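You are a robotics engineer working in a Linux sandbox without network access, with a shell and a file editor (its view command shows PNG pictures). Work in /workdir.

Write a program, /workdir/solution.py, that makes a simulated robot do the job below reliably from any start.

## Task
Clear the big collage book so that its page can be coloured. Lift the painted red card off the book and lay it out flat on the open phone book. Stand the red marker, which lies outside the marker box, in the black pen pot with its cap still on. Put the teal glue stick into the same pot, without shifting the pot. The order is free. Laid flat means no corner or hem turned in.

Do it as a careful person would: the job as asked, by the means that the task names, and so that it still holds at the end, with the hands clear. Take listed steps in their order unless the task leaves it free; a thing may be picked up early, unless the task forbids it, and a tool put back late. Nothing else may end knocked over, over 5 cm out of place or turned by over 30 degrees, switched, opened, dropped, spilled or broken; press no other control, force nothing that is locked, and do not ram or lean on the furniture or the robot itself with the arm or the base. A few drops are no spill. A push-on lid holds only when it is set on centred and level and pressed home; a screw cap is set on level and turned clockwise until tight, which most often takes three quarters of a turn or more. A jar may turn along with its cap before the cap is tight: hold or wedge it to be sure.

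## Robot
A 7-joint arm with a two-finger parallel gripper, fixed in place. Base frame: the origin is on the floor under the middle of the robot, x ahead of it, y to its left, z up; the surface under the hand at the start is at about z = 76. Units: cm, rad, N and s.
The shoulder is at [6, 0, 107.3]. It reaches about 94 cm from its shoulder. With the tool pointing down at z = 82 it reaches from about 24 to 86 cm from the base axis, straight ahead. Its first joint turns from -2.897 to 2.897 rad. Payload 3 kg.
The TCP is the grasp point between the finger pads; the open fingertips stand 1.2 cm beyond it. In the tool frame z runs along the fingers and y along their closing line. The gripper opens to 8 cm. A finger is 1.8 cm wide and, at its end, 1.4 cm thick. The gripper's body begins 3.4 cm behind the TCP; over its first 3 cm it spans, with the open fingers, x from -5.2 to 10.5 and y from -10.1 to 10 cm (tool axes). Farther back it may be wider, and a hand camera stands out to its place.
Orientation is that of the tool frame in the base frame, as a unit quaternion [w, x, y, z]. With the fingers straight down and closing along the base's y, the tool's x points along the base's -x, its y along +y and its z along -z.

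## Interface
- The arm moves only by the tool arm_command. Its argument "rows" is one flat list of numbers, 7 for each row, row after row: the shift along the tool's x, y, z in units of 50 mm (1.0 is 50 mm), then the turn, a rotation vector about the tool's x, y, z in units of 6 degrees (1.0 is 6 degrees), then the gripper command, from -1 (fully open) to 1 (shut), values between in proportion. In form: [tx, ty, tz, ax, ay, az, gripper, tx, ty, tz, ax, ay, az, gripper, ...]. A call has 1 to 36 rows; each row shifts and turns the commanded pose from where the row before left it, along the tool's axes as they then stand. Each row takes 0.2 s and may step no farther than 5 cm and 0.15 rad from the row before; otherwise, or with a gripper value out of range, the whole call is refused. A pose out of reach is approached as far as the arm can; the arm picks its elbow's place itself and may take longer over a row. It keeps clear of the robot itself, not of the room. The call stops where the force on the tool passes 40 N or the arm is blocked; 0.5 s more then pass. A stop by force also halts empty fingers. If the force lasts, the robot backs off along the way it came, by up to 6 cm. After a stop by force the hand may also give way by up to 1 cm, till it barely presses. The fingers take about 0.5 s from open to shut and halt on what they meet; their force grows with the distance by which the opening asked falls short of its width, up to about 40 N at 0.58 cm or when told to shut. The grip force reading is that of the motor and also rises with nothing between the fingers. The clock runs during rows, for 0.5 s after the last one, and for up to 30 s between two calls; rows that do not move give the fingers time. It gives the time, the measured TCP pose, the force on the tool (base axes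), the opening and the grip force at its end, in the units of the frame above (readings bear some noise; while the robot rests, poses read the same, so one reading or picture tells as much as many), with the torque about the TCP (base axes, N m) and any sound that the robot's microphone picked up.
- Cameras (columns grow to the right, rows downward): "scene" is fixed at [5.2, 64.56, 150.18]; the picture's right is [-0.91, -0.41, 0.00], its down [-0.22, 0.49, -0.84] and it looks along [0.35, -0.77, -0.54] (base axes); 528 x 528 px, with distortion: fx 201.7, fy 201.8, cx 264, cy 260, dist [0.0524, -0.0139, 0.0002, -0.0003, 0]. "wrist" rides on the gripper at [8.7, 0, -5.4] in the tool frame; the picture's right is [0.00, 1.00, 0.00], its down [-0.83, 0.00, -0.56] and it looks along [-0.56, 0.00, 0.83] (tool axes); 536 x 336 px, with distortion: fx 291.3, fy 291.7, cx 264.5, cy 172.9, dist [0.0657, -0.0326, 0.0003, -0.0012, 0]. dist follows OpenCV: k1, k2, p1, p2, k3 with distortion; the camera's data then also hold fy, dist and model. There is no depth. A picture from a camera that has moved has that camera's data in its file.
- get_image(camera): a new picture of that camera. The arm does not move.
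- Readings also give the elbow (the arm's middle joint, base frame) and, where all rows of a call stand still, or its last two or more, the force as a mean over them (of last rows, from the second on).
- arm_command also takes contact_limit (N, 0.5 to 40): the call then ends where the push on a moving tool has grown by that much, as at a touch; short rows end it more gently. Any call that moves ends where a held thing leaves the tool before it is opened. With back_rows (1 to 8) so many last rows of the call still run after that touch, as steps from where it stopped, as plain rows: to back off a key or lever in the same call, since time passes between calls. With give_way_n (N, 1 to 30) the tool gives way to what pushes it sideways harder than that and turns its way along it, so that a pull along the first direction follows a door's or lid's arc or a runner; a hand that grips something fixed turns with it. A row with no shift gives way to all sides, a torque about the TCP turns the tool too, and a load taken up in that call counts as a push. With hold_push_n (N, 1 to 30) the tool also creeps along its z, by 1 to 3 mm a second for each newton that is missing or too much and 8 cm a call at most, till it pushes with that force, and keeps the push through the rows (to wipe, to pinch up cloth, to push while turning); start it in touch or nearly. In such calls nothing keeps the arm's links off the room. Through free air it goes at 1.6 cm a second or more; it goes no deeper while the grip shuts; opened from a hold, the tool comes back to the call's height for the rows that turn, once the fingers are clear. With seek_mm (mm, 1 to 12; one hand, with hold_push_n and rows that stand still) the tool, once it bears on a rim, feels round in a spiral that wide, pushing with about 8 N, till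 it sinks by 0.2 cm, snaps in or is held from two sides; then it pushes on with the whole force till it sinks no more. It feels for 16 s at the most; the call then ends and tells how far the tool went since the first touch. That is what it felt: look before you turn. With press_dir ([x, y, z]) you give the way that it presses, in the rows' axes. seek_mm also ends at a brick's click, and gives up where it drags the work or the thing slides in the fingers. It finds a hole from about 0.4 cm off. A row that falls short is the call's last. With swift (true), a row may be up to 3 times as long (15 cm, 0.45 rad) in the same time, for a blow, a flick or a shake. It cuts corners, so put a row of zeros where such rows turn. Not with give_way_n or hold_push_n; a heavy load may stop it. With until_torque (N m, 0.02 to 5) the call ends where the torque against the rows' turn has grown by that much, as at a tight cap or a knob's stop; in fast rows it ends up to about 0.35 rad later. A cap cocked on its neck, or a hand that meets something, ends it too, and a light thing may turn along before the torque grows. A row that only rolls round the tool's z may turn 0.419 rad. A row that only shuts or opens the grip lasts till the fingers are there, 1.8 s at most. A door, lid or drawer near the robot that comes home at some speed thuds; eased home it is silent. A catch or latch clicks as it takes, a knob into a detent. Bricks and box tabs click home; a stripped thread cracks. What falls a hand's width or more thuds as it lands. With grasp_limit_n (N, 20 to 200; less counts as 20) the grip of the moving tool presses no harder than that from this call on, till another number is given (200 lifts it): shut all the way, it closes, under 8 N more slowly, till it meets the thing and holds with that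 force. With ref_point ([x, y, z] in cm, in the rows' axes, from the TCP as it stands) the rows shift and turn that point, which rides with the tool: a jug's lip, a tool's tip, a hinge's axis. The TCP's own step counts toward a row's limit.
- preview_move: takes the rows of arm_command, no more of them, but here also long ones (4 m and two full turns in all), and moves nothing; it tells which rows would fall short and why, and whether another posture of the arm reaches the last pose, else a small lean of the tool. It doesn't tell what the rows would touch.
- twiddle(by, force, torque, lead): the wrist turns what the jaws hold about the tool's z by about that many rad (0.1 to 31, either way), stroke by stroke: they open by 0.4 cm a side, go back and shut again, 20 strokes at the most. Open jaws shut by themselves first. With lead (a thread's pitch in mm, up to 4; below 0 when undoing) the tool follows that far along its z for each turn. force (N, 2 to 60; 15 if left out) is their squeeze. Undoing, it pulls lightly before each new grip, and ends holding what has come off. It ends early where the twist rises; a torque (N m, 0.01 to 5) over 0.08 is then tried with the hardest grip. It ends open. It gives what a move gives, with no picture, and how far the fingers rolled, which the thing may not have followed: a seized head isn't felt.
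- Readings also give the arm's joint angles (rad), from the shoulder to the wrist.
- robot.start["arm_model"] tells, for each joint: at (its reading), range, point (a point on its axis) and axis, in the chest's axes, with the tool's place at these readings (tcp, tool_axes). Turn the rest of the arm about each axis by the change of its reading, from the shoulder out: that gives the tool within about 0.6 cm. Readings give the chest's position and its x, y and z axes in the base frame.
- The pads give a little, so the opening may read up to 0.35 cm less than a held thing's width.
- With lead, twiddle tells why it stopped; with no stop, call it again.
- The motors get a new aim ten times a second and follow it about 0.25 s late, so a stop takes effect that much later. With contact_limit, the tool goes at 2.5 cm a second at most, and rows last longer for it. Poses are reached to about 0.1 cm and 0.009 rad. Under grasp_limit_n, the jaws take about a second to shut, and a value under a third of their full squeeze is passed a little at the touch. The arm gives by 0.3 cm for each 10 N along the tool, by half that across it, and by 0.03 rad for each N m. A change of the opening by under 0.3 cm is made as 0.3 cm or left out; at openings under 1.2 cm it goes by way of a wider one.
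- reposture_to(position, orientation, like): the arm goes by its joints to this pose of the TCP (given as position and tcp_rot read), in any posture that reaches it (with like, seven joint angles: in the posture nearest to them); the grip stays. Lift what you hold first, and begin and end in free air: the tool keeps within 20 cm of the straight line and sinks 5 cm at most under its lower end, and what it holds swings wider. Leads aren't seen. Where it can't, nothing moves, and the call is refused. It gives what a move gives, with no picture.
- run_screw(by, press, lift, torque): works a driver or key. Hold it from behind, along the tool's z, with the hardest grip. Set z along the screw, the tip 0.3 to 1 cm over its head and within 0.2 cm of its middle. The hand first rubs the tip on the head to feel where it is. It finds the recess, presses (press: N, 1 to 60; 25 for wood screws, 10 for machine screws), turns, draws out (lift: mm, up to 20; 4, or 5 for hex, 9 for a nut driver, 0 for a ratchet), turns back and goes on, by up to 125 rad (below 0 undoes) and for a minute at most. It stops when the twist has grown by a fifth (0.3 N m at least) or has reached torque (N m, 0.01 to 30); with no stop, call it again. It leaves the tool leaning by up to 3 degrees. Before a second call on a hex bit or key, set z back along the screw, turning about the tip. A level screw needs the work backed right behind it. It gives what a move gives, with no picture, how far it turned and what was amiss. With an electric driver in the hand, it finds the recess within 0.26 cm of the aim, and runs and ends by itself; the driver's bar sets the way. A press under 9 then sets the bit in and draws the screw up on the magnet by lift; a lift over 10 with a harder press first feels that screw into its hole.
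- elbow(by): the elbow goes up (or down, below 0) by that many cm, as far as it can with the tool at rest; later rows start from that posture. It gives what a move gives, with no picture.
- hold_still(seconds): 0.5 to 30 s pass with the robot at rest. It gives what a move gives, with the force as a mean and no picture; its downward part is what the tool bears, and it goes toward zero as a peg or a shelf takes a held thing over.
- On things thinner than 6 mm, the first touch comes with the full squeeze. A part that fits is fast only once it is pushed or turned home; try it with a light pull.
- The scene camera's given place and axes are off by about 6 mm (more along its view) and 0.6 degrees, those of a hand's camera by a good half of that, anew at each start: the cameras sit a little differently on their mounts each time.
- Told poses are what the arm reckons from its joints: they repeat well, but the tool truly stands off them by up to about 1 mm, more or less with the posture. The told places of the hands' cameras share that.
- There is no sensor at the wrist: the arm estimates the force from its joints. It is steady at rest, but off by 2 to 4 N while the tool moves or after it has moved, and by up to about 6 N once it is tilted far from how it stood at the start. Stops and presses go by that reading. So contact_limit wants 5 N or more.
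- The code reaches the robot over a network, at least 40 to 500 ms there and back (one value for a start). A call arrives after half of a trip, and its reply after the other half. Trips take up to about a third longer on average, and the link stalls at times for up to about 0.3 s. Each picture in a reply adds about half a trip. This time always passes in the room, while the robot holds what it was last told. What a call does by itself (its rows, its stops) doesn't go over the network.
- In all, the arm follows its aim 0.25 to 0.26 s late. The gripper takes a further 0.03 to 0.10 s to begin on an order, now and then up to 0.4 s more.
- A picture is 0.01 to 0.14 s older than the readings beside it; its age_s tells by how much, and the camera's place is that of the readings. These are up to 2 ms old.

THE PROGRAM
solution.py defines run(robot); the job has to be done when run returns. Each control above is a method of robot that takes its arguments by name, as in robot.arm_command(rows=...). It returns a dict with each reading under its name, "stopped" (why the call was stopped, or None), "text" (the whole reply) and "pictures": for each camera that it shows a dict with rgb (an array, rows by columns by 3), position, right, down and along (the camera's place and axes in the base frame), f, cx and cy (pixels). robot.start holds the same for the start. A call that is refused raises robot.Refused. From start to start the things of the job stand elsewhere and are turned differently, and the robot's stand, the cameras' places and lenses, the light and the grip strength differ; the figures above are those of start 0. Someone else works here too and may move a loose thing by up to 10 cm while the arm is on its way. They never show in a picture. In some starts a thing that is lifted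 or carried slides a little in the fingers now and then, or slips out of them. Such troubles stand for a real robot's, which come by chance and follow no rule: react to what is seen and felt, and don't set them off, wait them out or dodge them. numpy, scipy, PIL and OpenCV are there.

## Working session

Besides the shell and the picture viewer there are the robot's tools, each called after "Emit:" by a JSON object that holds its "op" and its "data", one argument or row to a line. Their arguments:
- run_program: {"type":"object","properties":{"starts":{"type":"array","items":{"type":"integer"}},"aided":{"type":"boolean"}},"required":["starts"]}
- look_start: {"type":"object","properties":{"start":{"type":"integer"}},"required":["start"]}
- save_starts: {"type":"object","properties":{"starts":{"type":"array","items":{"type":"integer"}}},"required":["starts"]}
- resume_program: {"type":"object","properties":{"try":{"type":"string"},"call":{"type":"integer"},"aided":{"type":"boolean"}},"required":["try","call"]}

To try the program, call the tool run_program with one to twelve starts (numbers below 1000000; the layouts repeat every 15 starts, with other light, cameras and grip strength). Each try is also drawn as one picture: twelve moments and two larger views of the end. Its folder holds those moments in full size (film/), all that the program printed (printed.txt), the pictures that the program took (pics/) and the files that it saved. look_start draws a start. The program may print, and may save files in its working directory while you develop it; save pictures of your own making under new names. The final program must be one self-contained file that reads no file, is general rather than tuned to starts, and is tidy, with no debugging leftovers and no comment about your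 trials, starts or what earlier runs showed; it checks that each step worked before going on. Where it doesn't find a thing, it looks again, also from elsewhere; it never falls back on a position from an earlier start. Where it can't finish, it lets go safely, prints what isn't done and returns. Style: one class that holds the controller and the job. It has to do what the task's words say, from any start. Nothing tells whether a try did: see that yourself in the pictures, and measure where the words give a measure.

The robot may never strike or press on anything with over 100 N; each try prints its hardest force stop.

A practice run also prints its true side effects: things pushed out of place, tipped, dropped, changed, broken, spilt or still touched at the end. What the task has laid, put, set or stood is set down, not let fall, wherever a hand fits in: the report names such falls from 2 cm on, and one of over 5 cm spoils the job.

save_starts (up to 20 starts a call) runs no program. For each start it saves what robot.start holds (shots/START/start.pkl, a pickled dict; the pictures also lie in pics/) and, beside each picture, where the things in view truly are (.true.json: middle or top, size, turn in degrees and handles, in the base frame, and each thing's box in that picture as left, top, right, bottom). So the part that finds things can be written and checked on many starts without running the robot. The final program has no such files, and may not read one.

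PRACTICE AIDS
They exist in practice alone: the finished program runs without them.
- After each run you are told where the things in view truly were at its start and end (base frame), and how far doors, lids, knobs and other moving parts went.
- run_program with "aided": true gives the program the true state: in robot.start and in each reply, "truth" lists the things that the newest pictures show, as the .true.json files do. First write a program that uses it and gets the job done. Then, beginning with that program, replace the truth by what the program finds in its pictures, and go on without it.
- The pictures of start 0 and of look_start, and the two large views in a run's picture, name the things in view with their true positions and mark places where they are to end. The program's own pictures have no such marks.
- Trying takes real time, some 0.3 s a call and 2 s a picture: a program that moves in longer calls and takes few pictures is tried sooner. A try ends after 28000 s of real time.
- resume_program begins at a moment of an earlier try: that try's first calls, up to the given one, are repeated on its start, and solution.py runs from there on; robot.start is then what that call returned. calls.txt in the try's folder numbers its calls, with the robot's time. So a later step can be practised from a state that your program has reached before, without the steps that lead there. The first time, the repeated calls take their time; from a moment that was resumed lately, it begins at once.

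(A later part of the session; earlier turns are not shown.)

```bash
cd /workdir; cat src/a_head.py src/b0_init.py src/b_arm.py src/b2_clear.py; cut -c1-160 src/a2_patterns.py | head -120
```

```text
"""Clears the collage book: the card onto the phone book, glue stick and marker into the pot.

Lengths are in cm and angles in degrees, unless they are joint angles. Places are in the base frame.
"""
import itertools

import cv2
import numpy as np
from scipy.spatial.transform import Rotation

DESK = 76.0
DESK_COLOUR = np.array([40.5, 41.0, 47.5])
TRAVEL = DESK + 30.0
UP = np.array([0.0, 0.0, 1.0])

# The hand, in the tool frame. A block is its span in x, y and z.
OPEN = 8.0
TIP = 1.23
CAMERA = np.array([8.7, 0.0, -5.4])
SIGHT = 24.0
HALF_TURN = np.diag([-1.0, -1.0, 1.0])
BODY_BLOCKS = [((-2.5, 2.5), (-9.4, 9.4), (-5.0, -3.55)), ((-2.5, 2.5), (-10.4, 10.4), (-12.5, -5.0)),
               ((-5.2, -2.5), (-2.0, 2.0), (-9.0, -4.7)), ((7.3, 9.0), (-2.2, 2.2), (-9.0, -4.2)),
               ((9.0, 11.0), (-2.2, 2.2), (-9.0, -5.6)), ((2.5, 11.7), (-2.2, 2.2), (-12.0, -7.0)),
               ((-2.0, 2.0), (-10.0, 10.0), (-16.0, -12.5)), ((-4.5, 4.5), (-4.5, 4.5), (-20.0, -12.0))]
FOREARM_ROOM = 8.0

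# Places to look from when a thing is sought: (distance from the base, bearing).
SURVEY = [(68, 25), (42, 30), (45, 58), (68, -2), (68, 52), (42, -5), (78, 15), (45, 85), (60, -35)]


def turn(axis, degrees):
    return Rotation.from_euler(axis, degrees, degrees=True).as_matrix()


def toward(heading):
    """The level unit vector of a heading."""
    return np.array([np.cos(np.radians(heading)), np.sin(np.radians(heading)), 0.0])


def heading_of(vector):
    return float(np.degrees(np.arctan2(vector[1], vector[0])))


def wrapped(degrees):
    return (degrees + 180) % 360 - 180


def ramp(values, zero, one):
    return np.clip((values - zero) / (one - zero), 0, 1)


def tool(heading, pitch=0.0, roll=0.0):
    """Fingers down with the camera behind them; pitch swings them toward the heading."""
    return turn("z", heading) @ np.diag([-1.0, 1.0, -1.0]) @ turn("y", -pitch) @ turn("x", roll)


class Job:
    """The arm's controller, what it sees, and the job."""

    def __init__(self, robot):
        self.robot = robot
        self.note(robot.start)
        self.aim = self.position, self.rotation
        self.opening = OPEN
        self.model = {key: np.array(value, float) for key, value in robot.start["arm_model"].items()}
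        self.chest = np.array(robot.start["chest position"], float)
        self.body = np.vstack([self.skin(block, 0.6) for block in BODY_BLOCKS])
        self.camera_error = np.zeros(2)
        self.gains = self.white_balance(robot.start["pictures"]["wrist"]["rgb"])
        self.picture = None
        self.glimpses = {}
        self.places = {}
        self.put_down = None

    # ---------------------------------------------------------------- the arm

    def note(self, reply):
        w, x, y, z = reply["tcp_rot"]
        self.position = np.array(reply["position"], float)
        self.rotation = Rotation.from_quat([x, y, z, w]).as_matrix()
        self.width = reply["gripper_width"]
        self.joints = np.array(reply["joint angles"], float)

    def follow(self, poses, step=4.0, swing=0.14, **options):
        """Goes through poses (place, rotation, opening) and tells whether it got to the last."""
        rows, aims = [], []
        place, rotation = self.aim
        for goal, goal_rotation, opening in poses:
            spin = Rotation.from_matrix(rotation.T @ goal_rotation).as_rotvec()
            shift = goal - place
            count = int(max(np.linalg.norm(shift) / step, np.linalg.norm(spin) / swing)) + 1
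            for _ in range(count):
                rows.append([*(rotation.T @ shift / count / 5), *(np.degrees(spin) / count / 6),
                             1 - opening / 4])
                place = place + shift / count
                rotation = rotation @ Rotation.from_rotvec(spin / count).as_matrix()
                aims.append((place, rotation))
            self.opening = opening
        for first in range(0, len(rows), 36):
            batch = rows[first:first + 36]
            reply = self.robot.arm_command(rows=np.ravel(batch).tolist(), **options)
            self.note(reply)
            self.aim = aims[first + len(batch) - 1]
            arrived = not reply["stopped"] and self.is_at(*self.aim)
            if not arrived or "hold_push_n" in options:
                self.aim = self.position, self.rotation
            if not arrived:
                return False
        return True

    def is_at(self, place, rotation):
        askew = Rotation.from_matrix(self.rotation.T @ rotation).magnitude()
        return np.linalg.norm(self.position - place) < 0.8 and askew < 0.06

    def move(self, place, rotation=None, **options):
        rotation = self.aim[1] if rotation is None else rotation
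        return self.follow([(np.array(place, float), rotation, self.opening)], **options)

    def shift(self, by, **options):
        return self.move(self.aim[0] + by, **options)

    def set_jaws(self, opening, rows=3):
        """Opens or shuts the jaws evenly over so many rows."""
        start = self.width if opening > self.width else opening
        stages = np.linspace(start, opening, rows + 1)[1:]
        return self.follow([(*self.aim, stage) for stage in stages])

    def touch_down(self, lowest):
        """Sinks slowly to that height at most, and tells whether it met something."""
        return not self.move([*self.aim[0][:2], lowest], step=0.1, contact_limit=5)

    def rise(self):
        if self.aim[0][2] < TRAVEL - 1:
            self.move([*self.aim[0][:2], TRAVEL])

    def travel(self, place, rotation, posture):
        """Goes to a pose from above, with the arm near the given posture."""
        self.rise()
        for height in TRAVEL - np.arange(0, 10, 3):
            above = np.array([*place[:2], max(place[2], height)])
            if self.posture(above, rotation)[1] > 0.05:
                break
        x, y, z, w = Rotation.from_matrix(rotation).as_quat().tolist()
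        try:
            self.note(self.robot.reposture_to(position=above.tolist(), orientation=[w, x, y, z],
                                              like=posture.tolist()))
        except self.robot.Refused:
            return self.move(above, rotation) and self.move(place)
        self.aim = self.position, self.rotation
        return self.is_at(above, rotation) and self.move(place, rotation)

    def forward(self, angles):
        """For each set of joint angles: the joints' places and axes, the TCP and its rotation."""
        rotation = np.tile(np.eye(3), (len(angles), 1, 1))
        origin = np.tile(self.chest, (len(angles), 1))
        places, axes = [], []
        for joint, (point, axis) in enumerate(zip(self.model["point"], self.model["axis"])):
            places.append(origin + rotation @ point)
            axes.append(rotation @ axis)
            change = angles[:, joint] - self.model["at"][joint]
            rotation = rotation @ Rotation.from_rotvec(np.outer(change, axis)).as_matrix()
            origin = places[-1] - rotation @ point
        return (np.stack(places, 1), np.stack(axes, 1), origin + rotation @ self.model["tcp"],
                rotation @ self.model["tool_axes"].T)

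    def posture(self, place, rotation):
        """The joint angles for a pose that keep farthest from the limits, and how far that is."""
        low, high = self.model["range"].T.copy()
        low[3], low[5] = 0.7, 0.0
        low[2], high[2] = -1.2, 1.2
        bearing = np.radians(heading_of(place))
        angles = np.array([[bearing, 0.3, 0.0, 2.0, forearm, 1.0, wrist]
                           for forearm in (-1.6, 0.0, 1.6) for wrist in (-2.4, -0.8, 0.8)])
        for tries_left in range(50, 0, -1):
            places, axes, tcp, reached = self.forward(angles)
            spin = Rotation.from_matrix(rotation @ reached.transpose(0, 2, 1)).as_rotvec()
            error = np.hstack([(place - tcp) / 30, spin])[..., None]
            motion = np.concatenate([np.cross(axes, tcp[:, None] - places) / 30, axes], 2)
            jacobian = motion.transpose(0, 2, 1)
            inverse = motion @ np.linalg.inv(jacobian @ motion + 1e-4 * np.eye(6))
            inward = np.exp(np.minimum(low - angles, 0) / 0.2) - np.exp(np.minimum(angles - high, 0) / 0.2)
            inward[:, 2] -= 0.2 * angles[:, 2]
            inward = inward[..., None] * (0.5 if tries_left > 6 else 0.0)
            change = (inward + inverse @ (error - jacobian @ inward))[..., 0]
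            angles += change * (0.3 / np.maximum(np.abs(change).max(1, keepdims=True), 0.3))
        spare = np.minimum(angles - low, high - angles).min(1)
        spare[np.abs(error).max((1, 2)) > 5e-3] = -1.0
        best = np.argmax(np.minimum(spare, 0.5) - 0.01 * np.abs(angles - self.joints).sum(1))
        return angles[best], spare[best]

    # ---------------------------------------------------------------- room for the hand

    @staticmethod
    def skin(block, spacing):
        """Points on the faces of a block."""
        lines = [np.linspace(low, high, int((high - low) / spacing) + 2) for low, high in block]
        points = np.stack(np.meshgrid(*lines), -1).reshape(-1, 3)
        return points[(points[..., None] == np.array(block)).any((1, 2))]

    @staticmethod
    def fingers(opening):
        """Points on the fingers, which grow thicker behind their pads."""
        x, across, z = Job.skin(((-0.95, 0.95), (0.0, 1.0), (-3.55, TIP)), 0.25).T
        y = opening / 2 + across * np.clip(1.4 - 0.65 * (z + 0.1), 1.4, 2.8)
        return np.vstack([np.stack([x, y, z], 1), np.stack([x, -y, z], 1)])

    def local(self, name, points):
        """Points in the frame of a thing: along it, to its left, and over the desk."""
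        place, heading = self.places[name]
        return (points - [*place[:2], DESK]) @ turn("z", heading)

    def ground(self, place):
        """The height of what lies under a place."""
        tops = [0.0]
        for name in set(BOOKS) & set(self.places):
            u, v, _ = self.local(name, place)
            tops += [top for u0, u1, v0, v1, top in BLOCKS[name] if u0 < u < u1 and v0 < v < v1]
        return DESK + max(tops)

    def room(self, points, names):
        """The least distance between points and the named things, as far as they are known."""
        gaps = [np.inf]
        for name in set(names) & set(self.places) - {"card"}:
            u, v, height = self.local(name, points).T
            if name == "pot":
                aside = np.abs(np.hypot(u, v) - POT_RADIUS + POT_WALL / 2) - POT_WALL / 2
                gaps.append(np.hypot(np.maximum(aside, 0), np.maximum(height - POT_HEIGHT, 0)).min())
                continue
            for u0, u1, v0, v1, top in BLOCKS[name]:
                beyond = [u - np.clip(u, u0, u1), v - np.clip(v, v0, v1), np.maximum(height - top, 0)]
                gaps.append(np.linalg.norm(beyond, axis=0).min())
        return min(gaps)

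    def body_room(self, place, rotation, names):
        points = place + self.body @ rotation.T
        return min(self.room(points, names), points[:, 2].min() - DESK)

    def safe_posture(self, place, rotation, spare=0.2):
        """A posture for a pose in which the forearm and wrist are clear of things, or None."""
        posture, left = self.posture(place, rotation)
        joints = self.forward(posture[None])[0][0]
        forearm = np.linspace(joints[3], joints[4], 12)
        clear = min(self.room(forearm, self.places), forearm[:, 2].min() - DESK) > FOREARM_ROOM
        return posture if clear and left > spare else None

def both_sides(tint, start, end, inner, outer, weight=1.0):
    return [(tint, start, end, inner, outer, weight), (tint, start, end, -outer, -inner, weight)]


# How things look from above. A patch is (tint, from and to along the thing, from and to on its
# left, weight). The patches lie "height" over what the thing rests on, are looked at from
# "distance", and have to fit at "least" so well; a fit above "hint" is worth a closer look.
LOOKS = {
    "card": dict(height=0.05, distance=33, hint=0.57, least=0.72, patches=[
        ("red", -9.5, -0.8, -6.6, 6.6, 3), ("red", 0.8, 7.0, -6.6, -1.5, 2),
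        ("not red", 1.6, 6.2, -0.4, 3.4, 2),
        ("red", -10.0, -9.4, -5.0, 7.0, 1), ("not red", -10.6, -10.0, -7.0, 7.0, 1),
        ("not red", 10.0, 10.6, -7.0, 7.0, 1),
        *both_sides("red", -10.0, 7.0, 6.5, 7.1), *both_sides("not red", -10.0, 7.0, 7.1, 7.7)]),
    "collage book": dict(height=2.15, distance=34, hint=0.7, least=0.82, patches=[
        ("green", -2.5, -0.8, -11.0, 11.0, 2), ("green", -0.8, 0.0, -11.0, 11.0, 1),
        ("not green", 0.0, 0.8, -11.0, 11.0, 2), ("not pale", 1.0, 8.0, -10.0, 5.0, 2),
        ("not dark", 1.0, 8.0, -10.0, 5.0, 1), ("not green", 1.0, 8.0, -11.7, -10.7, 1),
        ("green", 1.0, 8.0, -12.4, -11.9, 1)]),
    "phone book": dict(height=1.0, distance=40, hint=0.62, least=0.78, patches=[
        ("pale", -9.8, 9.8, -13.4, 13.4, 5),
        ("pale", -10.3, -9.5, -13.4, 13.4, 1), ("not pale", -11.1, -10.3, -13.4, 13.4, 1),
        ("pale", 9.5, 10.3, -13.4, 13.4, 1), ("not pale", 10.3, 11.1, -13.4, 13.4, 1),
        *both_sides("pale", -9.8, 9.8, 13.1, 13.9), *both_sides("not pale", -9.8, 9.8, 13.9, 14.7)]),
    "glue stick": dict(height=1.15, distance=25, hint=0.55, least=0.65, patches=[
        ("red", -4.3, -3.3, -0.8, 0.8, 2), ("teal", -2.4, 1.7, -0.9, 0.9, 4),
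        ("pale", 1.8, 4.2, -0.8, 0.8, 2), ("not red", -5.0, -4.4, -0.8, 0.8, 0.5),
        *both_sides("not teal", -2.4, 1.7, 0.9, 1.5, 0.5)]),
    "marker": dict(height=0.9, distance=28, hint=0.7, least=0.78, patches=[
        ("red", 6.1, 6.9, -0.6, 0.6, 2), ("red", -2.7, -2.0, -0.6, 0.6, 2),
        ("red or pale", -2.7, 6.9, -0.8, 0.8, 3), ("black", -6.6, -2.9, -0.6, 0.6, 3),
        ("not red", 7.0, 7.7, -0.6, 0.6, 1), *both_sides("not black", -6.6, -2.9, 1.1, 1.9),
        *both_sides("not red", -2.7, 6.9, 1.1, 1.9),
        *both_sides("not red or pale", -2.7, 6.9, 0.9, 1.5)]),
    "pot": dict(height=0.4, distance=32, hint=0.3, least=0.45),
}

# What the hand has to keep clear of: (from and to along the thing, from and to on its left, top).
# The collage book is measured from the middle of its page's near edge. Its other half bears the
# marker box, whose lid reaches over the hinge.
BLOCKS = {
    "collage book": [(-0.2, 30.0, -12.0, 6.3, 2.15), (-0.6, 20.0, 6.3, 26.5, 4.4),
                     (-0.6, 30.0, 6.3, 36.0, 2.15)],
    "phone book": [(-10.4, 10.4, -14.2, 14.2, 1.0), (-10.4, -8.3, -14.2, 14.2, 1.7)],
    "glue stick": [(-4.4, 4.4, -1.0, 1.0, 2.3)],
    "marker": [(-6.9, 6.9, -0.8, 0.8, 1.9)],
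}
BOOKS = ("collage book", "phone book")
PAGE = DESK + 2.15
PHONE_PAGE = DESK + 1.0
PHONE_PAGE_SIZE, SPINE_WIDTH = np.array([18.6, 27.8]), 2.0
CARD_SIZE = np.array([20.0, 14.2])
OVERHANG = 3.6
POT_RADIUS, POT_WALL, POT_HEIGHT, POT_FLOOR = 4.0, 0.4, 9.8, 0.4
HOVER = POT_HEIGHT + 2.0

# A stick's heading points to the end that is to go down. A grip is (place along the stick,
# 1 if that end goes down and -1 if the other does, how much it is shunned).
STICKS = {
    "glue stick": dict(radius=1.0, half=4.35, lean=42, grips=[(-2.3, 1, 0), (0.8, -1, 40)]),
    "marker": dict(radius=0.75, half=6.9, lean=35,
                   grips=[(-3.8, 1, 0), (-4.6, 1, 2), (-5.4, 1, 4), (-1.2, 1, 22), (5.0, -1, 55)]),
}
```

```bash
cd /workdir; cat src/c_look.py src/d_see.py src/e_card.py
```

```text
    # ---------------------------------------------------------------- the camera

    def look(self, target, distance, heading=None, aside=0.0):
        """A picture of a place, taken from above or, if that is far out, from nearer the robot."""
        bearing = heading_of(target)
        slant = np.clip(np.hypot(*target[:2]) + 0.6 * distance - 82, 0.0, 26.0) * 1.5
        ray = toward(bearing) * np.sin(np.radians(slant)) - UP * np.cos(np.radians(slant))
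        lean = Rotation.from_rotvec(toward(bearing - 90) * np.radians(slant)).as_matrix()
        wanted = bearing if heading is None else heading
        for way in (wanted, wanted - 180, bearing, bearing + 60, bearing - 60):
            rotation = lean @ tool(way, -SIGHT)
            place = target - ray * distance - rotation @ CAMERA + rotation[:, 1] * aside
            posture, spare = self.posture(place, rotation)
            if spare < 0.1:
                continue
            near = np.abs(posture - self.joints).max() < 1.2
            if not (near and self.aim[0][2] > DESK + 16 and self.move(place, rotation)):
                self.travel(place, rotation, posture)
            break
        return self.snap()

    @staticmethod
    def white_balance(rgb):
        """Gains that give the dark desk, which fills much of the first picture, its own colour."""
        pixels = cv2.blur(rgb, (7, 7)).reshape(-1, 3) + 1.0
        hues = pixels / pixels.mean(1, keepdims=True)
        hue = np.median(hues[pixels.mean(1) <= np.percentile(pixels.mean(1), 40)], 0)
        unlike = np.linalg.norm(hues - hue, axis=1)
        desk = np.median(pixels[unlike <= np.percentile(unlike, 25)], 0) - 1
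        gains = DESK_COLOUR / np.maximum(desk, 1)
        return np.float32(np.clip(gains / gains[1], 0.8, 1.25) * np.clip(gains[1], 0.6, 1.6))

    def snap(self):
        """A picture of the hand's camera, with how much each pixel is like each tint."""
        picture = dict(self.robot.get_image(camera="wrist")["pictures"]["wrist"])
        logs = np.log(cv2.GaussianBlur(picture["rgb"] * self.gains, (0, 0), 0.6) + 6)
        r, g, b = cv2.split(logs)
        light, warm, blue = (r + g + b) / 3, r - g, b - (r + g) / 2
        around = cv2.medianBlur(np.uint8(light * 40), 41) / np.float32(40)
        tints = {
            "red": ramp(warm + np.minimum(b - g, 0), 0.2, 0.5),
            "teal": ramp(warm, -0.25, -0.45) * ramp(b - g, -0.15, -0.05),
            "green": ramp(warm, -0.08, -0.17) * ramp(b - g, -0.05, -0.12) * ramp(b - g, -0.5, -0.4),
            "pale": (ramp(abs(warm - 0.06), 0.27, 0.15) * ramp(abs(blue + 0.1), 0.32, 0.18)
                     * ramp(light, 4.15, 4.5)),
            "dark": ramp(light, 4.5, 4.1) * ramp(warm, 0.6, 0.3),
            "black": ramp(around - light, 0.1, 0.35) * ramp(light, 4.4, 4.0) * ramp(warm, 0.4, 0.2)}
        tints["red or pale"] = np.minimum(tints["red"] + tints["pale"], 1)
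        tints.update({"not " + name: 1 - tint for name, tint in list(tints.items())})
        rows, columns = np.indices(light.shape)
        fingers = ((rows > picture["cy"] + 0.24 * picture["fy"])
                   & (abs(columns - picture["cx"]) > (self.width / 2 - 0.45) * picture["f"] / 9.3))
        picture["tints"] = {name: np.where(fingers, np.float32(np.nan), tint)
                            for name, tint in {**tints, "blue": blue}.items()}
        picture["logs"] = logs
        picture["position"] = picture["position"] + self.camera_error @ [picture["right"], picture["down"]]
        return picture

    @staticmethod
    def pixels(picture, points):
        """The columns and rows at which points show in a picture."""
        axes = np.float32([picture["right"], picture["down"], picture["along"]])
        x, y, z = np.tensordot(axes, np.float32(points - picture["position"]), (1, -1))
        x, y = x / np.maximum(z, 1e-3), y / np.maximum(z, 1e-3)
        k1, k2, p1, p2, k3 = picture["dist"]
        rr = np.minimum(x * x + y * y, 2)
        bulge = 1 + rr * (k1 + rr * (k2 + rr * k3))
        column = picture["f"] * (x * bulge + 2 * p1 * x * y + p2 * (rr + 2 * x * x)) + picture["cx"]
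        row = picture["fy"] * (y * bulge + 2 * p2 * x * y + p1 * (rr + 2 * y * y)) + picture["cy"]
        return np.float32(column), np.float32(row)

    def top_view(self, picture, names, centre, heading, half, scale):
        """Tints on a level grid, NaN where unseen: rows run along the heading, columns to its left."""
        along, across = (np.arange(-count, count + 1)[:, None] * scale for count in half)
        grid = (centre + along * toward(heading))[:, None] + across * toward(heading + 90)
        columns, rows = self.pixels(picture, grid)
        return {name: cv2.remap(picture["tints"][name], columns, rows, cv2.INTER_LINEAR, borderValue=np.nan)
                for name in names}

    def match(self, picture, patches, centre, reach, scale, headings, unseen=0.3):
        """Where patches fit best within reach of a place: (fit from 0 to 1, place, heading)."""
        cells = np.round(np.array([patch[1:5] for patch in patches]) / scale).astype(int)
        steps = int(reach / scale)
        margin = np.abs(cells[:, :2]).max() + 1, np.abs(cells[:, 2:]).max() + 1
        weights = sum(patch[5] for patch in patches)
        best = (0.0, centre, 0.0)
        for heading in headings:
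            view = self.top_view(picture, {patch[0] for patch in patches}, centre, heading,
                                 np.add(margin, steps), scale)
            sums = {name: cv2.integral(np.nan_to_num(tint, nan=unseen)) for name, tint in view.items()}
            total = 0.0
            for (name, *_, weight), (u0, u1, v0, v1) in zip(patches, cells):
                a, b, c, d = (sums[name][margin[0] + u:, margin[1] + v:][:2 * steps + 1, :2 * steps + 1]
                              for u in (u0, u1) for v in (v0, v1))
                share = (a - b - c + d) / ((u1 - u0) * (v1 - v0))
                total = total + np.log(np.float32(0.05 + 0.95 * share)) * (weight / weights)
            u, v = np.array(np.unravel_index(total.argmax(), total.shape)) - steps - 0.5
            if np.exp(total.max()) > best[0]:
                place = centre + (toward(heading) * u + toward(heading + 90) * v) * scale
                best = float(np.exp(total.max())), place, float(heading)
        return best

    def match_pot(self, picture, centre, reach, scale):
        """The pot shows as a dark disc and a thin rim, both less blue than what lies round them."""
        steps, margin = int(reach / scale), int(5 / scale) + 1
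        floor, rim = (self.top_view(picture, ("blue", "dark"), centre + UP * lift, 0,
                                    (steps + margin,) * 2, scale)
                      for lift in (0, POT_HEIGHT - POT_FLOOR - 0.15))

        def ring(view, name, radius, way):
            u, v = margin + np.round(toward(way)[:2] * radius / scale).astype(int)
            return view[name][u:u + 2 * steps + 1, v:v + 2 * steps + 1]

        total, ways = 0.0, np.arange(0, 360, 7.5)
        for way in ways:
            edge = ring(floor, "blue", 4.5, way) - ring(floor, "blue", 3.4, way)
            beside = np.minimum(ring(rim, "blue", 3.3, way), ring(rim, "blue", 4.3, way))
            ridge = beside - ring(rim, "blue", 3.8, way)
            total += np.nan_to_num(np.tanh(edge / 0.1) * ring(floor, "dark", 3.2, way))
            total += np.nan_to_num(np.tanh(np.maximum(ridge, 0) / 0.1) * ring(rim, "dark", 3.8, way))
        total = cv2.GaussianBlur(total, (0, 0), 0.1 / scale)
        u, v = np.array(np.unravel_index(total.argmax(), total.shape)) - steps
        return float(total.max()) / (2 * len(ways)), centre + np.array([u, v, 0]) * scale, 0.0

    def spot(self, name, picture, centre, reach):
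        """The best place for a thing within reach of a centre: (fit, place, heading)."""
        if name == "pot":
            return self.match_pot(picture, self.match_pot(picture, centre, reach, 0.2)[1], 1.0, 0.05)
        patches = LOOKS[name]["patches"]
        scale, step = (0.3, 6) if name in STICKS else (0.4, 4)
        _, place, heading = self.match(picture, patches, centre, reach, scale, np.arange(0, 360, step))
        return self.refine(name, picture, place, heading)

    def refine(self, name, picture, place, heading, unseen=0.3):
        for reach, scale, turns in ((1.2, 0.1, np.arange(-6, 7, 1.5)), (0.3, 0.05, np.arange(-1, 1.1, 0.5))):
            fit, place, heading = self.match(picture, LOOKS[name]["patches"], place, reach, scale,
                                             heading + turns, unseen)
        return fit, place, heading

    def level(self, name, place):
        """The place at the height that the thing's patches would have there."""
        ground = DESK if name in (*BOOKS, "pot") else self.ground(place)
        return np.array([*place[:2], ground + LOOKS[name]["height"]])

    def survey(self, distance, bearing):
        """Looks over a part of the desk and notes where things seem to be."""
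        middle = toward(bearing) * distance + UP * DESK
        picture = self.look(middle, 48)
        for name, looks in LOOKS.items():
            fit, place, heading = self.spot(name, picture, middle + UP * looks["height"], 45)
            if fit > max(looks["hint"], self.glimpses.get(name, [0])[0]):
                self.glimpses[name] = fit, place, heading

    def inspect(self, name, place, heading):
        """Looks closely where a thing is thought to be; notes and tells whether it is there."""
        looks = LOOKS[name]
        for again in range(3):
            # The picture's long side goes along the thing's.
            way = {"card": heading + 90, "collage book": heading, "phone book": heading}.get(name)
            if way is not None:
                way = heading_of(place) + wrapped(2 * (way - heading_of(place))) / 2
            target = self.level(name, place)
            self.picture = self.look(target, looks["distance"], way, 10.0 * (self.opening == 0))
            fit, place, heading = self.spot(name, self.picture, target, 14)
            centred = np.linalg.norm(self.level(name, place) - target) < 3
            if centred and fit > looks["least"]:
                self.places[name] = place, heading
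                return True
            if fit < looks["hint"] or centred and again:
                break
        self.places.pop(name, None)
        return False

    def find(self, name):
        """The place and heading of a thing, looked at afresh and sought if need be."""
        if name in self.places and self.inspect(name, *self.places[name]):
            return self.places[name]
        for view in [None, *SURVEY]:
            if view:
                self.survey(*view)
            if name in self.glimpses and self.inspect(name, *self.glimpses.pop(name)[1:]):
                return self.places[name]
        raise RuntimeError(f"the {name} is nowhere to be seen")

    def confirm(self, name):
        """A last look from where the hand is; tells whether the thing is still in its place."""
        fit, place, heading = self.refine(name, self.snap(), *self.places[name], unseen=0.85)
        if fit < LOOKS[name]["least"] or np.linalg.norm(place - self.places[name][0]) > 1.4:
            return False
        if name in STICKS:
            self.places[name] = place, heading
        return True

    def calibrate(self):
        """Finds how far the camera sits off its told place, by seeing the pot from two sides."""
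        pot, _ = self.find("pot")
        first = self.picture
        second = self.look(pot, LOOKS["pot"]["distance"], heading_of(pot) + 90)
        fit, again, _ = self.spot("pot", second, pot, 3)
        frames = [np.array([picture["right"][:2], picture["down"][:2]]).T for picture in (first, second)]
        error = np.linalg.lstsq(frames[0] - frames[1], (again - pot)[:2], rcond=0.3)[0]
        if fit > LOOKS["pot"]["least"] and np.linalg.norm(error) < 0.9:
            self.camera_error += error
            self.places["pot"] = pot + [*frames[0] @ error, 0], 0.0

    # ---------------------------------------------------------------- the card

    def card_edge(self, heading):
        """The card's edge that faces against a heading: its middle, the way in, the card's depth."""
        centre, card_heading = self.places["card"]
        quarters = round(wrapped(heading - card_heading) / 90)
        inward, depth = card_heading + 90 * quarters, CARD_SIZE[quarters % 2]
        return centre - toward(inward) * depth / 2, inward, depth

    def push_card(self, heading, distance, sideways=0.0):
        """Slides the card along a heading with both fingertips behind its edge, never on it."""
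        edge, inward, _ = self.card_edge(heading)
        start = edge - toward(inward) * 1.7 - toward(inward + 90) * sideways / 4.5
        start[2] = self.ground(start)
        outward = inward + 180 * round(wrapped(heading_of(start) - inward) / 180)
        for lean in range(0, 30, 4):
            rotation = tool(outward, lean)
            corner = rotation @ [0.9, 0, TIP]
            place = start - toward(outward) * 0.9 - corner
            posture = self.safe_posture(place, rotation, 0.25)
            if posture is not None:
                break
        self.set_jaws(OPEN)
        if posture is None or not self.travel(place + UP * 8, rotation, posture):
            raise RuntimeError("the card's edge is out of reach")
        if not self.confirm("card"):
            return
        self.move(place + UP * 0.6)
        if not self.touch_down(place[2] - 0.8):
            raise RuntimeError("the fingers found no page beside the card")
        pressing = dict(step=0.25, hold_push_n=3, press_dir=(rotation.T @ -UP).tolist())
        self.move(self.position + toward(inward) * 0.8, rotation, **pressing)
        start, strokes = self.position, int(distance / 3) + 1
        for share in np.arange(1, strokes + 1) / strokes:
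            goal = start + (toward(heading) * distance + toward(heading + 90) * sideways) * share
            rotation = tool(outward + wrapped(heading - inward) * share, lean)
            if not self.move([*goal[:2], self.position[2]], rotation, **pressing):
                break
        centre, card_heading = self.places["card"]
        self.places["card"] = centre + (self.position - start) * [1, 1, 0], card_heading
        self.shift(UP * 3 - toward(heading) * 0.4, step=1.0)
        self.rise()

    def overhang(self):
        """How far the middle of the card's near edge stands out over the collage book's."""
        edge, _, _ = self.card_edge(self.places["collage book"][1])
        return -self.local("collage book", edge)[0]

    @staticmethod
    def scoop_pose(contact, heading, roll, opening, flipped):
        """The pose in which the lower finger's pad, pointing along a heading, is at a place."""
        rotation = tool(heading - 90, 0, -roll)
        place = contact + rotation[:, 1] * opening / 2 - rotation[:, 2] * (TIP - 0.8)
        return place, rotation @ HALF_TURN if flipped else rotation, opening

    def plan_scoop(self):
        """A way to get a finger under the card's overhanging edge that keeps clear of the rest."""
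        edge, inward, depth = self.card_edge(self.places["collage book"][1])
        limit = CARD_SIZE.sum() / 2 - depth / 2 - 3
        choices = [(aside, skew, flipped) for aside in np.arange(-limit, limit + 0.1, 0.5)
                   for skew in (0, -7, 7, -14, 14) for flipped in (False, True)]
        for aside, skew, flipped in sorted(choices, key=lambda c: abs(c[0]) + 0.35 * abs(c[1])):
            contact = np.array([*(edge + toward(inward + 90) * aside)[:2], PAGE - 0.08])
            heading = inward + skew
            under = [self.scoop_pose(contact + toward(heading) * on, heading, 50.5, OPEN, flipped)
                     for on in (-1.3, 0.4)]
            hinge = contact + toward(heading) * 0.4 + toward(inward) * depth
            raised = [self.scoop_pose(hinge + (UP * np.sin(np.radians(tilt)) - toward(inward)
                                               * np.cos(np.radians(tilt))) * depth,
                                      heading, 50.5 + 1.5 * tilt, OPEN, flipped) for tilt in range(1, 11)]
            if all(self.room(place + self.body @ rotation.T, ("pot", *STICKS)) > 1.2
                   for place, rotation, _ in (*under, raised[-1])):
                posture = self.safe_posture(*under[0][:2])
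                if posture is not None:
                    return under, raised, posture, (aside, skew, flipped, heading, depth)
        raise RuntimeError("there is no room to get under the card")

    def holds_card(self):
        return 0.04 < self.width < 0.6

    def lift_card(self):
        """Takes the card by its overhanging edge; returns how it is held, or None."""
        under, raised, posture, hold = self.plan_scoop()
        place, rotation, _ = under[0]
        self.set_jaws(OPEN)
        if not self.travel(place + UP * 12, rotation, posture):
            raise RuntimeError("the card's edge is out of reach")
        if not self.confirm("card"):
            return None
        if not (self.move(place + UP * 1.5, contact_limit=8) and self.move(place, step=0.3)
                and self.follow(under[1:], step=0.3) and self.follow(raised)):
            self.shift(-toward(hold[3]) * 1.5, step=0.5)
            return None
        self.set_jaws(0)
        if self.holds_card():
            self.move([*self.aim[0][:2], DESK + 19], step=0.8)
        return hold if self.holds_card() else None

    def page_middle(self):
        """The middle of the phone book's open page, and the heading from its spine across it."""
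        centre, heading = self.places["phone book"]
        return np.array([*(centre + toward(heading) * SPINE_WIDTH / 2)[:2], PHONE_PAGE]), heading

    def lay_card(self, aside, skew, flipped, heading, depth):
        """Sets the card's far edge on the phone book, then lowers the near edge on one finger."""
        middle, across = self.page_middle()
        inward = across if depth == CARD_SIZE.min() else across + 90
        hinge = middle + toward(inward) * (depth / 2 - 0.5) + toward(inward + 90) * aside

        def near_edge(tilt):
            tilt = np.radians(tilt)
            return hinge + UP * 0.1 + (UP * np.sin(tilt) - toward(inward) * np.cos(tilt)) * depth

        start = self.aim[0] + self.aim[1][:, 2] * (TIP - 0.8)
        way = np.array([*near_edge(41)[:2], start[2]]) - start
        swing = wrapped(inward + skew - heading)
        carry = [self.scoop_pose(start + way * share, heading + swing * share, 65.5 - 5.5 * share, 0, flipped)
                 for share in np.linspace(0, 1, 25)[1:]]
        heading = inward + skew
        if not (self.follow(carry) and self.holds_card()):
            return
        self.follow([self.scoop_pose(near_edge(41) + UP * 0.3, heading, 60, 0, flipped)], step=0.6)
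        self.set_jaws(OPEN, rows=8)
        self.follow([self.scoop_pose(near_edge(tilt), heading, 40 + (tilt - 9.5) * 1.38, OPEN, flipped)
                     for tilt in np.linspace(24, 9.5, 12)])
        self.shift(-toward(heading) * 2.5, step=0.3)

    def card_is_laid(self):
        """Whether the card lies flat on the phone book's page, with all of its corners."""
        if "phone book" not in self.places:
            return False
        centre, heading = self.find("card")
        middle, across = self.page_middle()
        corners = centre + np.array([toward(heading) * u + toward(heading + 90) * v
                                     for u in (-CARD_SIZE[0] / 2, CARD_SIZE[0] / 2)
                                     for v in (-CARD_SIZE[1] / 2, CARD_SIZE[1] / 2)])
        return (np.abs(((corners - middle) @ turn("z", across))[:, :2]) < PHONE_PAGE_SIZE / 2 + 0.5).all()

    def find_books(self):
        book, _ = self.find("collage book")
        centre, heading = self.find("phone book")
        if toward(heading) @ (centre - book) < 0:
            self.places["phone book"] = centre, heading + 180

    def move_card(self):
        if not set(BOOKS) <= set(self.places):
            self.find_books()
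            self.find("card")
        for _ in range(3):
            short = OVERHANG - self.overhang()
            if short < 0.7:
                break
            self.push_card(self.places["collage book"][1] + 180, short, short * 0.5)
            self.find("card")
        else:
            raise RuntimeError("the card does not slide")
        self.find("pot")
        hold = self.lift_card()
        if hold:
            self.lay_card(*hold)
            self.places["card"] = self.page_middle()[0], self.places["card"][1] + 90
```

```bash
cd /workdir; cat src/f_sticks.py; cat dev/wrap.py dev/sm.py dev/lg.sh dev/sub.py
```

```text
    # ---------------------------------------------------------------- the glue stick and the marker

    def grasp_pose(self, name, along, down, lean, flipped):
        """The fingers on a lying stick, leaning toward the end that is to go down."""
        place, heading = self.places[name]
        rotation = tool(heading + 90 + 90 * down, -lean)
        tips = TIP * np.cos(np.radians(lean)) + 0.9 * np.sin(np.radians(lean))
        grip = np.array([*(place + toward(heading) * along)[:2], self.ground(place) + tips])
        return grip, rotation @ HALF_TURN if flipped else rotation

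    def plan_grasp(self, name):
        """The grasp with the most lean that has room, as the lean is what stands the stick up."""
        stick = STICKS[name]
        choices = []
        for (along, down, shunned), lean, flipped in itertools.product(
                stick["grips"], range(stick["lean"], -1, -2), (False, True)):
            place, rotation = self.grasp_pose(name, along, down, lean, flipped)
            to_books = self.body_room(place, rotation, set(self.places) - {name, "pot"})
            to_pot = self.room(place + self.body @ rotation.T, ["pot"])
            if to_books > 0.15 and to_pot > 0.4:
                tight = 30 * (max(0.5 - to_books, 0) + max(0.9 - to_pot, 0))
                choices.append((shunned - lean + 15 * flipped + tight, along, down, lean, flipped))
        for _, *grasp in sorted(choices):
            posture = self.safe_posture(*self.grasp_pose(name, *grasp), 0.12)
            if posture is not None:
                return grasp, posture
        raise RuntimeError(f"there is no room to take the {name}")

    def holds_stick(self, name):
        return abs(self.width - 2 * STICKS[name]["radius"] + 0.1) < 0.4

    def pick_stick(self, name):
        """Takes a stick; returns its foot and its direction in the tool frame, or None."""
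        stick = STICKS[name]
        self.find(name)
        grasp, posture = self.plan_grasp(name)
        place, rotation = self.grasp_pose(name, *grasp)
        self.set_jaws(2 * stick["radius"] + 2.2)
        if not self.travel(place + UP * 7, rotation, posture):
            raise RuntimeError(f"the {name} is out of reach")
        if not self.confirm(name):
            return None
        place, rotation = self.grasp_pose(name, *grasp)
        self.move(place + UP * 6, rotation)
        if not self.move(place + UP * 0.9, contact_limit=8):
            return None
        self.touch_down(place[2] - 0.6)
        self.move(self.position + UP * 0.15, rotation)
        self.set_jaws(0)
        if not self.holds_stick(name):
            return None
        self.put_down = self.position, rotation, posture
        self.snap()
        centre, heading = self.places[name]
        direction = toward(heading) * grasp[1]
        foot = np.array([*centre[:2], self.position[2] - 1.65 + stick["radius"]]) + direction * stick["half"]
        foot, direction = rotation.T @ (foot - self.position) * [1, 0, 1], rotation.T @ direction
        self.shift(UP * 4, step=1.0)
        self.rise()
        return (foot, direction) if self.holds_stick(name) else None

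    def ways_in(self, name, foot, direction):
        """Poses at heading 0 with the foot low in the pot and the hand clear of it, with a cost."""
        radius = STICKS[name]["radius"]
        pot = self.places["pot"][0]
        flip = HALF_TURN if direction[0] < 0 else np.eye(3)
        upright = 90 - np.degrees(np.arcsin(direction[2]))
        for tilt in (8, 13, 18, 23):
            rotation = tool(0, upright - tilt) @ flip
            shaft = np.outer(np.linspace(-0.3, -2 * STICKS[name]["half"], 25), rotation @ direction)
            hand = (np.vstack([self.fingers(2 * radius + 0.5), self.body]) - foot) @ rotation.T
            for ahead, aside in itertools.product(np.arange(-2.2, 1.0, 0.4), (-1.4, 0.0, 1.4)):
                for drop in np.arange(0.2, 4.5, 0.2):
                    low = pot + [ahead, aside, drop + radius * np.sin(np.radians(tilt))]
                    play = self.room(low + shaft, ["pot"]) - radius
                    if play < 0.35:
                        break
                    room = self.room(low + hand, ["pot"])
                    if room > 0.4:
                        cost = drop + 2 * max(0.9 - play, 0) + max(1.0 - room, 0) / 2 + tilt / 40
                        yield cost, low - pot - rotation @ foot, rotation, low - pot + shaft
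                        break

    def plan_release(self, name, foot, direction, tried):
        """The best way into the pot, clear of what stands in it and round it, from a side not tried."""
        pot = self.places["pot"][0]
        inside = self.glue_in_pot() if name == "marker" else None
        headings = [way for way in range(0, 360, 15) if all(abs(wrapped(way - old)) > 35 for old in tried)]
        poses = []
        for cost, offset, rotation, shaft in self.ways_in(name, foot, direction):
            for heading in headings:
                spin, crowding = turn("z", heading), 0.0
                if inside is not None:
                    apart = (pot + shaft @ spin.T)[:, None] - inside
                    apart[..., 2] = np.maximum(apart[..., 2], 0)
                    gap = np.linalg.norm(apart, axis=2).min() - sum(s["radius"] for s in STICKS.values())
                    crowding = 3 * max(0.9 - gap, 0)
                awkward = abs(abs(wrapped(heading - heading_of(pot))) - 70) / 300
                poses.append((cost + crowding + awkward, heading, pot + spin @ offset, spin @ rotation))
        refused = []
        for _, heading, place, rotation in sorted(poses, key=lambda pose: pose[0]):
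            if refused.count(heading) < 4:
                if self.body_room(place, rotation, set(self.places) - {name, "pot"}) > 1.0:
                    posture = self.safe_posture(place, rotation, 0.25)
                    if posture is not None and self.posture(place + UP * HOVER, rotation)[1] > 0.2:
                        tried.append(heading)
                        return place, rotation, posture
                refused.append(heading)
        raise RuntimeError(f"there is no room to put the {name} into the pot")

    def pot_stick(self, name):
        self.find("pot")
        held, tried = self.pick_stick(name), []
        for _ in range(3):
            if not (held and self.holds_stick(name)):
                return
            self.find("pot")
            place, rotation, posture = self.plan_release(name, *held, tried)
            if not (self.travel(place + UP * HOVER, rotation, posture) and self.holds_stick(name)):
                continue
            self.snap()
            if self.move(place + UP * 5, contact_limit=6):
                self.snap()
                self.move(place, step=0.3, contact_limit=6)
            self.snap()
            if self.position[2] < place[2] + 1.5 and self.holds_stick(name):
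                break
            self.rise()
        else:
            raise RuntimeError(f"something is in the way of the {name}")
        self.set_jaws(2 * STICKS[name]["radius"] + 0.5, rows=4)
        self.put_down = None
        self.places.pop(name)
        self.shift(UP * 2.5, step=0.5)
        self.set_jaws(2 * STICKS[name]["radius"] + 2)
        self.shift(UP * 3 - rotation[:, 2] * 2, step=1.0)

    def seen_in_pot(self, picture, tint, height, radius):
        """Where a tint shows inside the pot, taken to lie at that height over its floor."""
        centre, cells = self.places["pot"][0] + UP * height, int(radius / 0.1)
        view = self.top_view(picture, [tint], centre, 0, (cells, cells), 0.1)[tint]
        offsets = (np.argwhere(view > 0.5) - cells) * 0.1
        return centre + np.c_[offsets, np.zeros(len(offsets))][np.hypot(*offsets.T) < radius]

    def glue_in_pot(self):
        """Points along the glue stick as the last picture of the pot shows it in there, or None."""
        cap, body, knob = (self.seen_in_pot(self.picture, *part) for part in
                           (("pale", 1.5, 3.4), ("teal", 4.5, 3.4), ("red", 8.0, 3.7)))
        if len(body) + len(knob) < 80:
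            return None
        parts = [np.median(part, 0) for part in (cap, body, knob) if len(part) > 30]
        floor = self.places["pot"][0][2]
        return np.linspace([*parts[0][:2], floor + 0.8], [*parts[-1][:2], floor + 8.0], 15)

    def side_views(self):
        """Pictures of the pot from one side and then from the other."""
        for aside in (13, -13):
            yield self.look(self.places["pot"][0], LOOKS["pot"]["distance"], aside=aside)

    def glue_is_in(self):
        self.find("pot")
        return any(len(self.seen_in_pot(picture, "teal", 5.5, 3.4)) > 60
                   for picture in itertools.chain([self.picture], self.side_views()))

    def marker_is_in(self):
        """Whether two views agree on a red end that stands well over the pot's rim."""
        pot, _ = self.find("pot")
        for side in self.side_views():
            for height in np.arange(11.5, 14.6, 0.5):
                reds = [self.top_view(picture, ["red"], pot + UP * height, 0, (60, 60), 0.1)["red"]
                        for picture in (self.picture, side)]
                if (np.minimum(*reds) > 0.5).sum() > 20:
                    return True
        return False

    # ---------------------------------------------------------------- the job

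    def let_go(self):
        """Lays down what is still held, and takes the hand clear."""
        if self.opening == 0 and self.width > 0.6 and self.put_down:
            place, rotation, posture = self.put_down
            self.travel(place + UP * 8, rotation, posture)
            self.move(place, step=0.4, contact_limit=6)
        if self.opening == 0:
            self.set_jaws(self.width + 2, rows=4)
        self.put_down = None
        self.rise()
        self.set_jaws(OPEN)

    def attempt(self, step, is_done):
        """Does a step until it is seen to be done; returns what went wrong, or None."""
        trouble = None
        for _ in range(4):
            try:
                step()
                self.let_go()
                if is_done():
                    return None
                trouble = "it did not come to lie where it should"
            except (RuntimeError, self.robot.Refused) as error:
                trouble = str(error)
                self.let_go()
        return trouble

    def prepare(self):
        self.set_jaws(OPEN)
        for view in SURVEY[:3]:
            self.survey(*view)
        self.calibrate()
        self.find("marker")

    def work(self):
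        self.prepare()
        steps = {"the card is not laid on the phone book": (self.move_card, self.card_is_laid),
                 "the glue stick is not in the pot": (lambda: self.pot_stick("glue stick"), self.glue_is_in),
                 "the marker is not in the pot": (lambda: self.pot_stick("marker"), self.marker_is_in)}
        for failure, (step, is_done) in steps.items():
            trouble = self.attempt(step, is_done)
            if trouble:
                print(f"Not done: {failure}; {trouble}.")
        self.rise()


def run(robot):
    Job(robot).work()


# ---- development wrapper
import pickle, traceback
np.set_printoptions(precision=2, suppress=True, linewidth=200)
def log(*a):
    with open('log.txt', 'a') as f: print(*a, file=f)
class Link:
    def __init__(s, r): s.r = r; s.start = r.start; s.Refused = r.Refused; s.t = 0; s.calls = 0; s.n = 0; s.T = {}; s.seen(r.start)
    def seen(s, o):
        for t in o.get('truth') or []:
            n = t['name']; c = t.get('centre')
            if n in ('red marker', 'teal glue stick', 'pen pot', 'painted red card', 'old phone book', 'big glue book', 'green cutting mat') and n in s.T and np.linalg.norm(np.subtract(c, s.T[n]['centre'])) > 0.15:
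                j = s.job; log('      TRUE', n, c, t.get('yaw', ''), t.get('tilt', ''), t.get('own_corners', ''), 'in tool', j.rotation.T @ (c - j.position) if j.opening == 0 else '')
            s.T[n] = t
    def __getattr__(s, k):
        def f(**a):
            s.calls += 1; o = getattr(s.r, k)(**a); s.t = o.get('time_s', s.t)
            if o.get('stopped'): log('   stop', s.calls, k, o['position'], o['force'], o['stopped'][:70])
            if 'sound' in o or 'heard' in o.get('text', ''): log('   SOUND', s.calls, o.get('sound'))
            if k == 'get_image':
                s.seen(o); j = s.job; pickle.dump((o['pictures'][a['camera']], j.position, j.rotation, dict(s.T), j.width), open(f'p{s.n:02d}.pkl', 'wb')); s.n += 1
            return o
        return f
def brief(x):
    if isinstance(x, (tuple, list)): return '(' + ' '.join(brief(v) for v in x[:8]) + ')'
    if isinstance(x, np.ndarray): return str(x) if x.ndim == 1 else 'M'
    if isinstance(x, dict): return 'pic'
    return f'{x:.2f}' if isinstance(x, float) else str(x)[:40]
def traced(name):
    fn = getattr(Job, name)
    def g(self, *a, **k):
        try: r = fn(self, *a, **k)
        except Exception as e: log(f'{self.robot.t:.0f}s c{self.robot.calls}', name, brief(a), 'RAISED', repr(e)); raise
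        if name == 'refine' and not k and self.surveying: return r
        if name in ('follow', 'travel') and r: return r
        extra = self.camera_error if name == 'calibrate' else (self.position, self.width) if name in ('follow', 'travel', 'lift_card', 'pick_stick') else ''
        log(f'{self.robot.t:.0f}s c{self.robot.calls} p{self.robot.n - 1}', name, '' if name == 'follow' else brief(a), '->', brief(r[-1] if name == 'plan_scoop' else r), brief(extra)); return r
    setattr(Job, name, g)
Job.surveying = False
_survey, _spot = Job.survey, Job.spot
def survey(self, *a):
    self.surveying = True; _survey(self, *a); self.surveying = False; log(f'{self.robot.t:.0f}s p{self.robot.n - 1} survey', a, {k: round(v[0], 2) for k, v in self.glimpses.items()})
def spot(self, name, *a):
    was = self.surveying; self.surveying = True; r = _spot(self, name, *a); self.surveying = was
    if not was: log(f'{self.robot.t:.0f}s c{self.robot.calls} p{self.robot.n - 1} spot', name, brief(r))
    return r
Job.survey, Job.spot = survey, spot
for _n in TRACE:
    if hasattr(Job, _n): traced(_n)
def run(robot):
    link = Link(robot); job = Job(link); link.job = job
    DEV(job)
import sys,re,glob,numpy as np
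for d in sys.argv[1:]:
    L=open(d+'/log.txt').read().splitlines()
    n=lambda k:sum(k in l for l in L)
    fits={}
    for l in L:
        m=re.search(r'spot ([a-z ]+) \(([\d.]+)',l)
        if m: fits.setdefault(m[1][:4],[]).append(float(m[2]))
    tool={}
    for l in L:
        m=re.search(r'TRUE (red|teal).*in tool \[(.*)\]',l)
        if m:
            v=np.array(m[2].split(),float)
            if abs(v[1])<.4: tool.setdefault(m[1],[]).append(v)
    print(d[5:],'surv',n(' survey'),'push',n('push_card'),'lift',n('lift_card'),'pick',n('pick_stick'),'rel',n('plan_release'),'stop',n('   stop'),'snd',n('SOUND'),'raise',n('RAISED'),{k:(max(v),len(v)) for k,v in fits.items() if k in('coll','phon','card')},'slide',[round(float(np.linalg.norm(np.ptp(v,axis=0))),1) for v in tool.values()])
#!/bin/bash
# brief log
for d in "$@"; do echo "== $d"; grep -v -E "survey|follow  -> False|spot (pot|phone|collage)|^      TRUE (teal|red)" $d/log.txt | sed -e 's/  */ /g' -e 's/stopped in row.*//' -e 's/ M \[.*\])/)/' -e 's/(\(card\|marker\|glue stick\) pic [^)]*)/\1/' -e 's/\[\[.*\]\]//' | cut -c1-130; done
def sub(f,*pairs):
    s=open('/workdir/src/'+f).read()
    for a,b in zip(pairs[::2],pairs[1::2]):
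        assert s.count(a)==1,(f,a,s.count(a)); s=s.replace(a,b)
    open('/workdir/src/'+f,'w').write(s)
```

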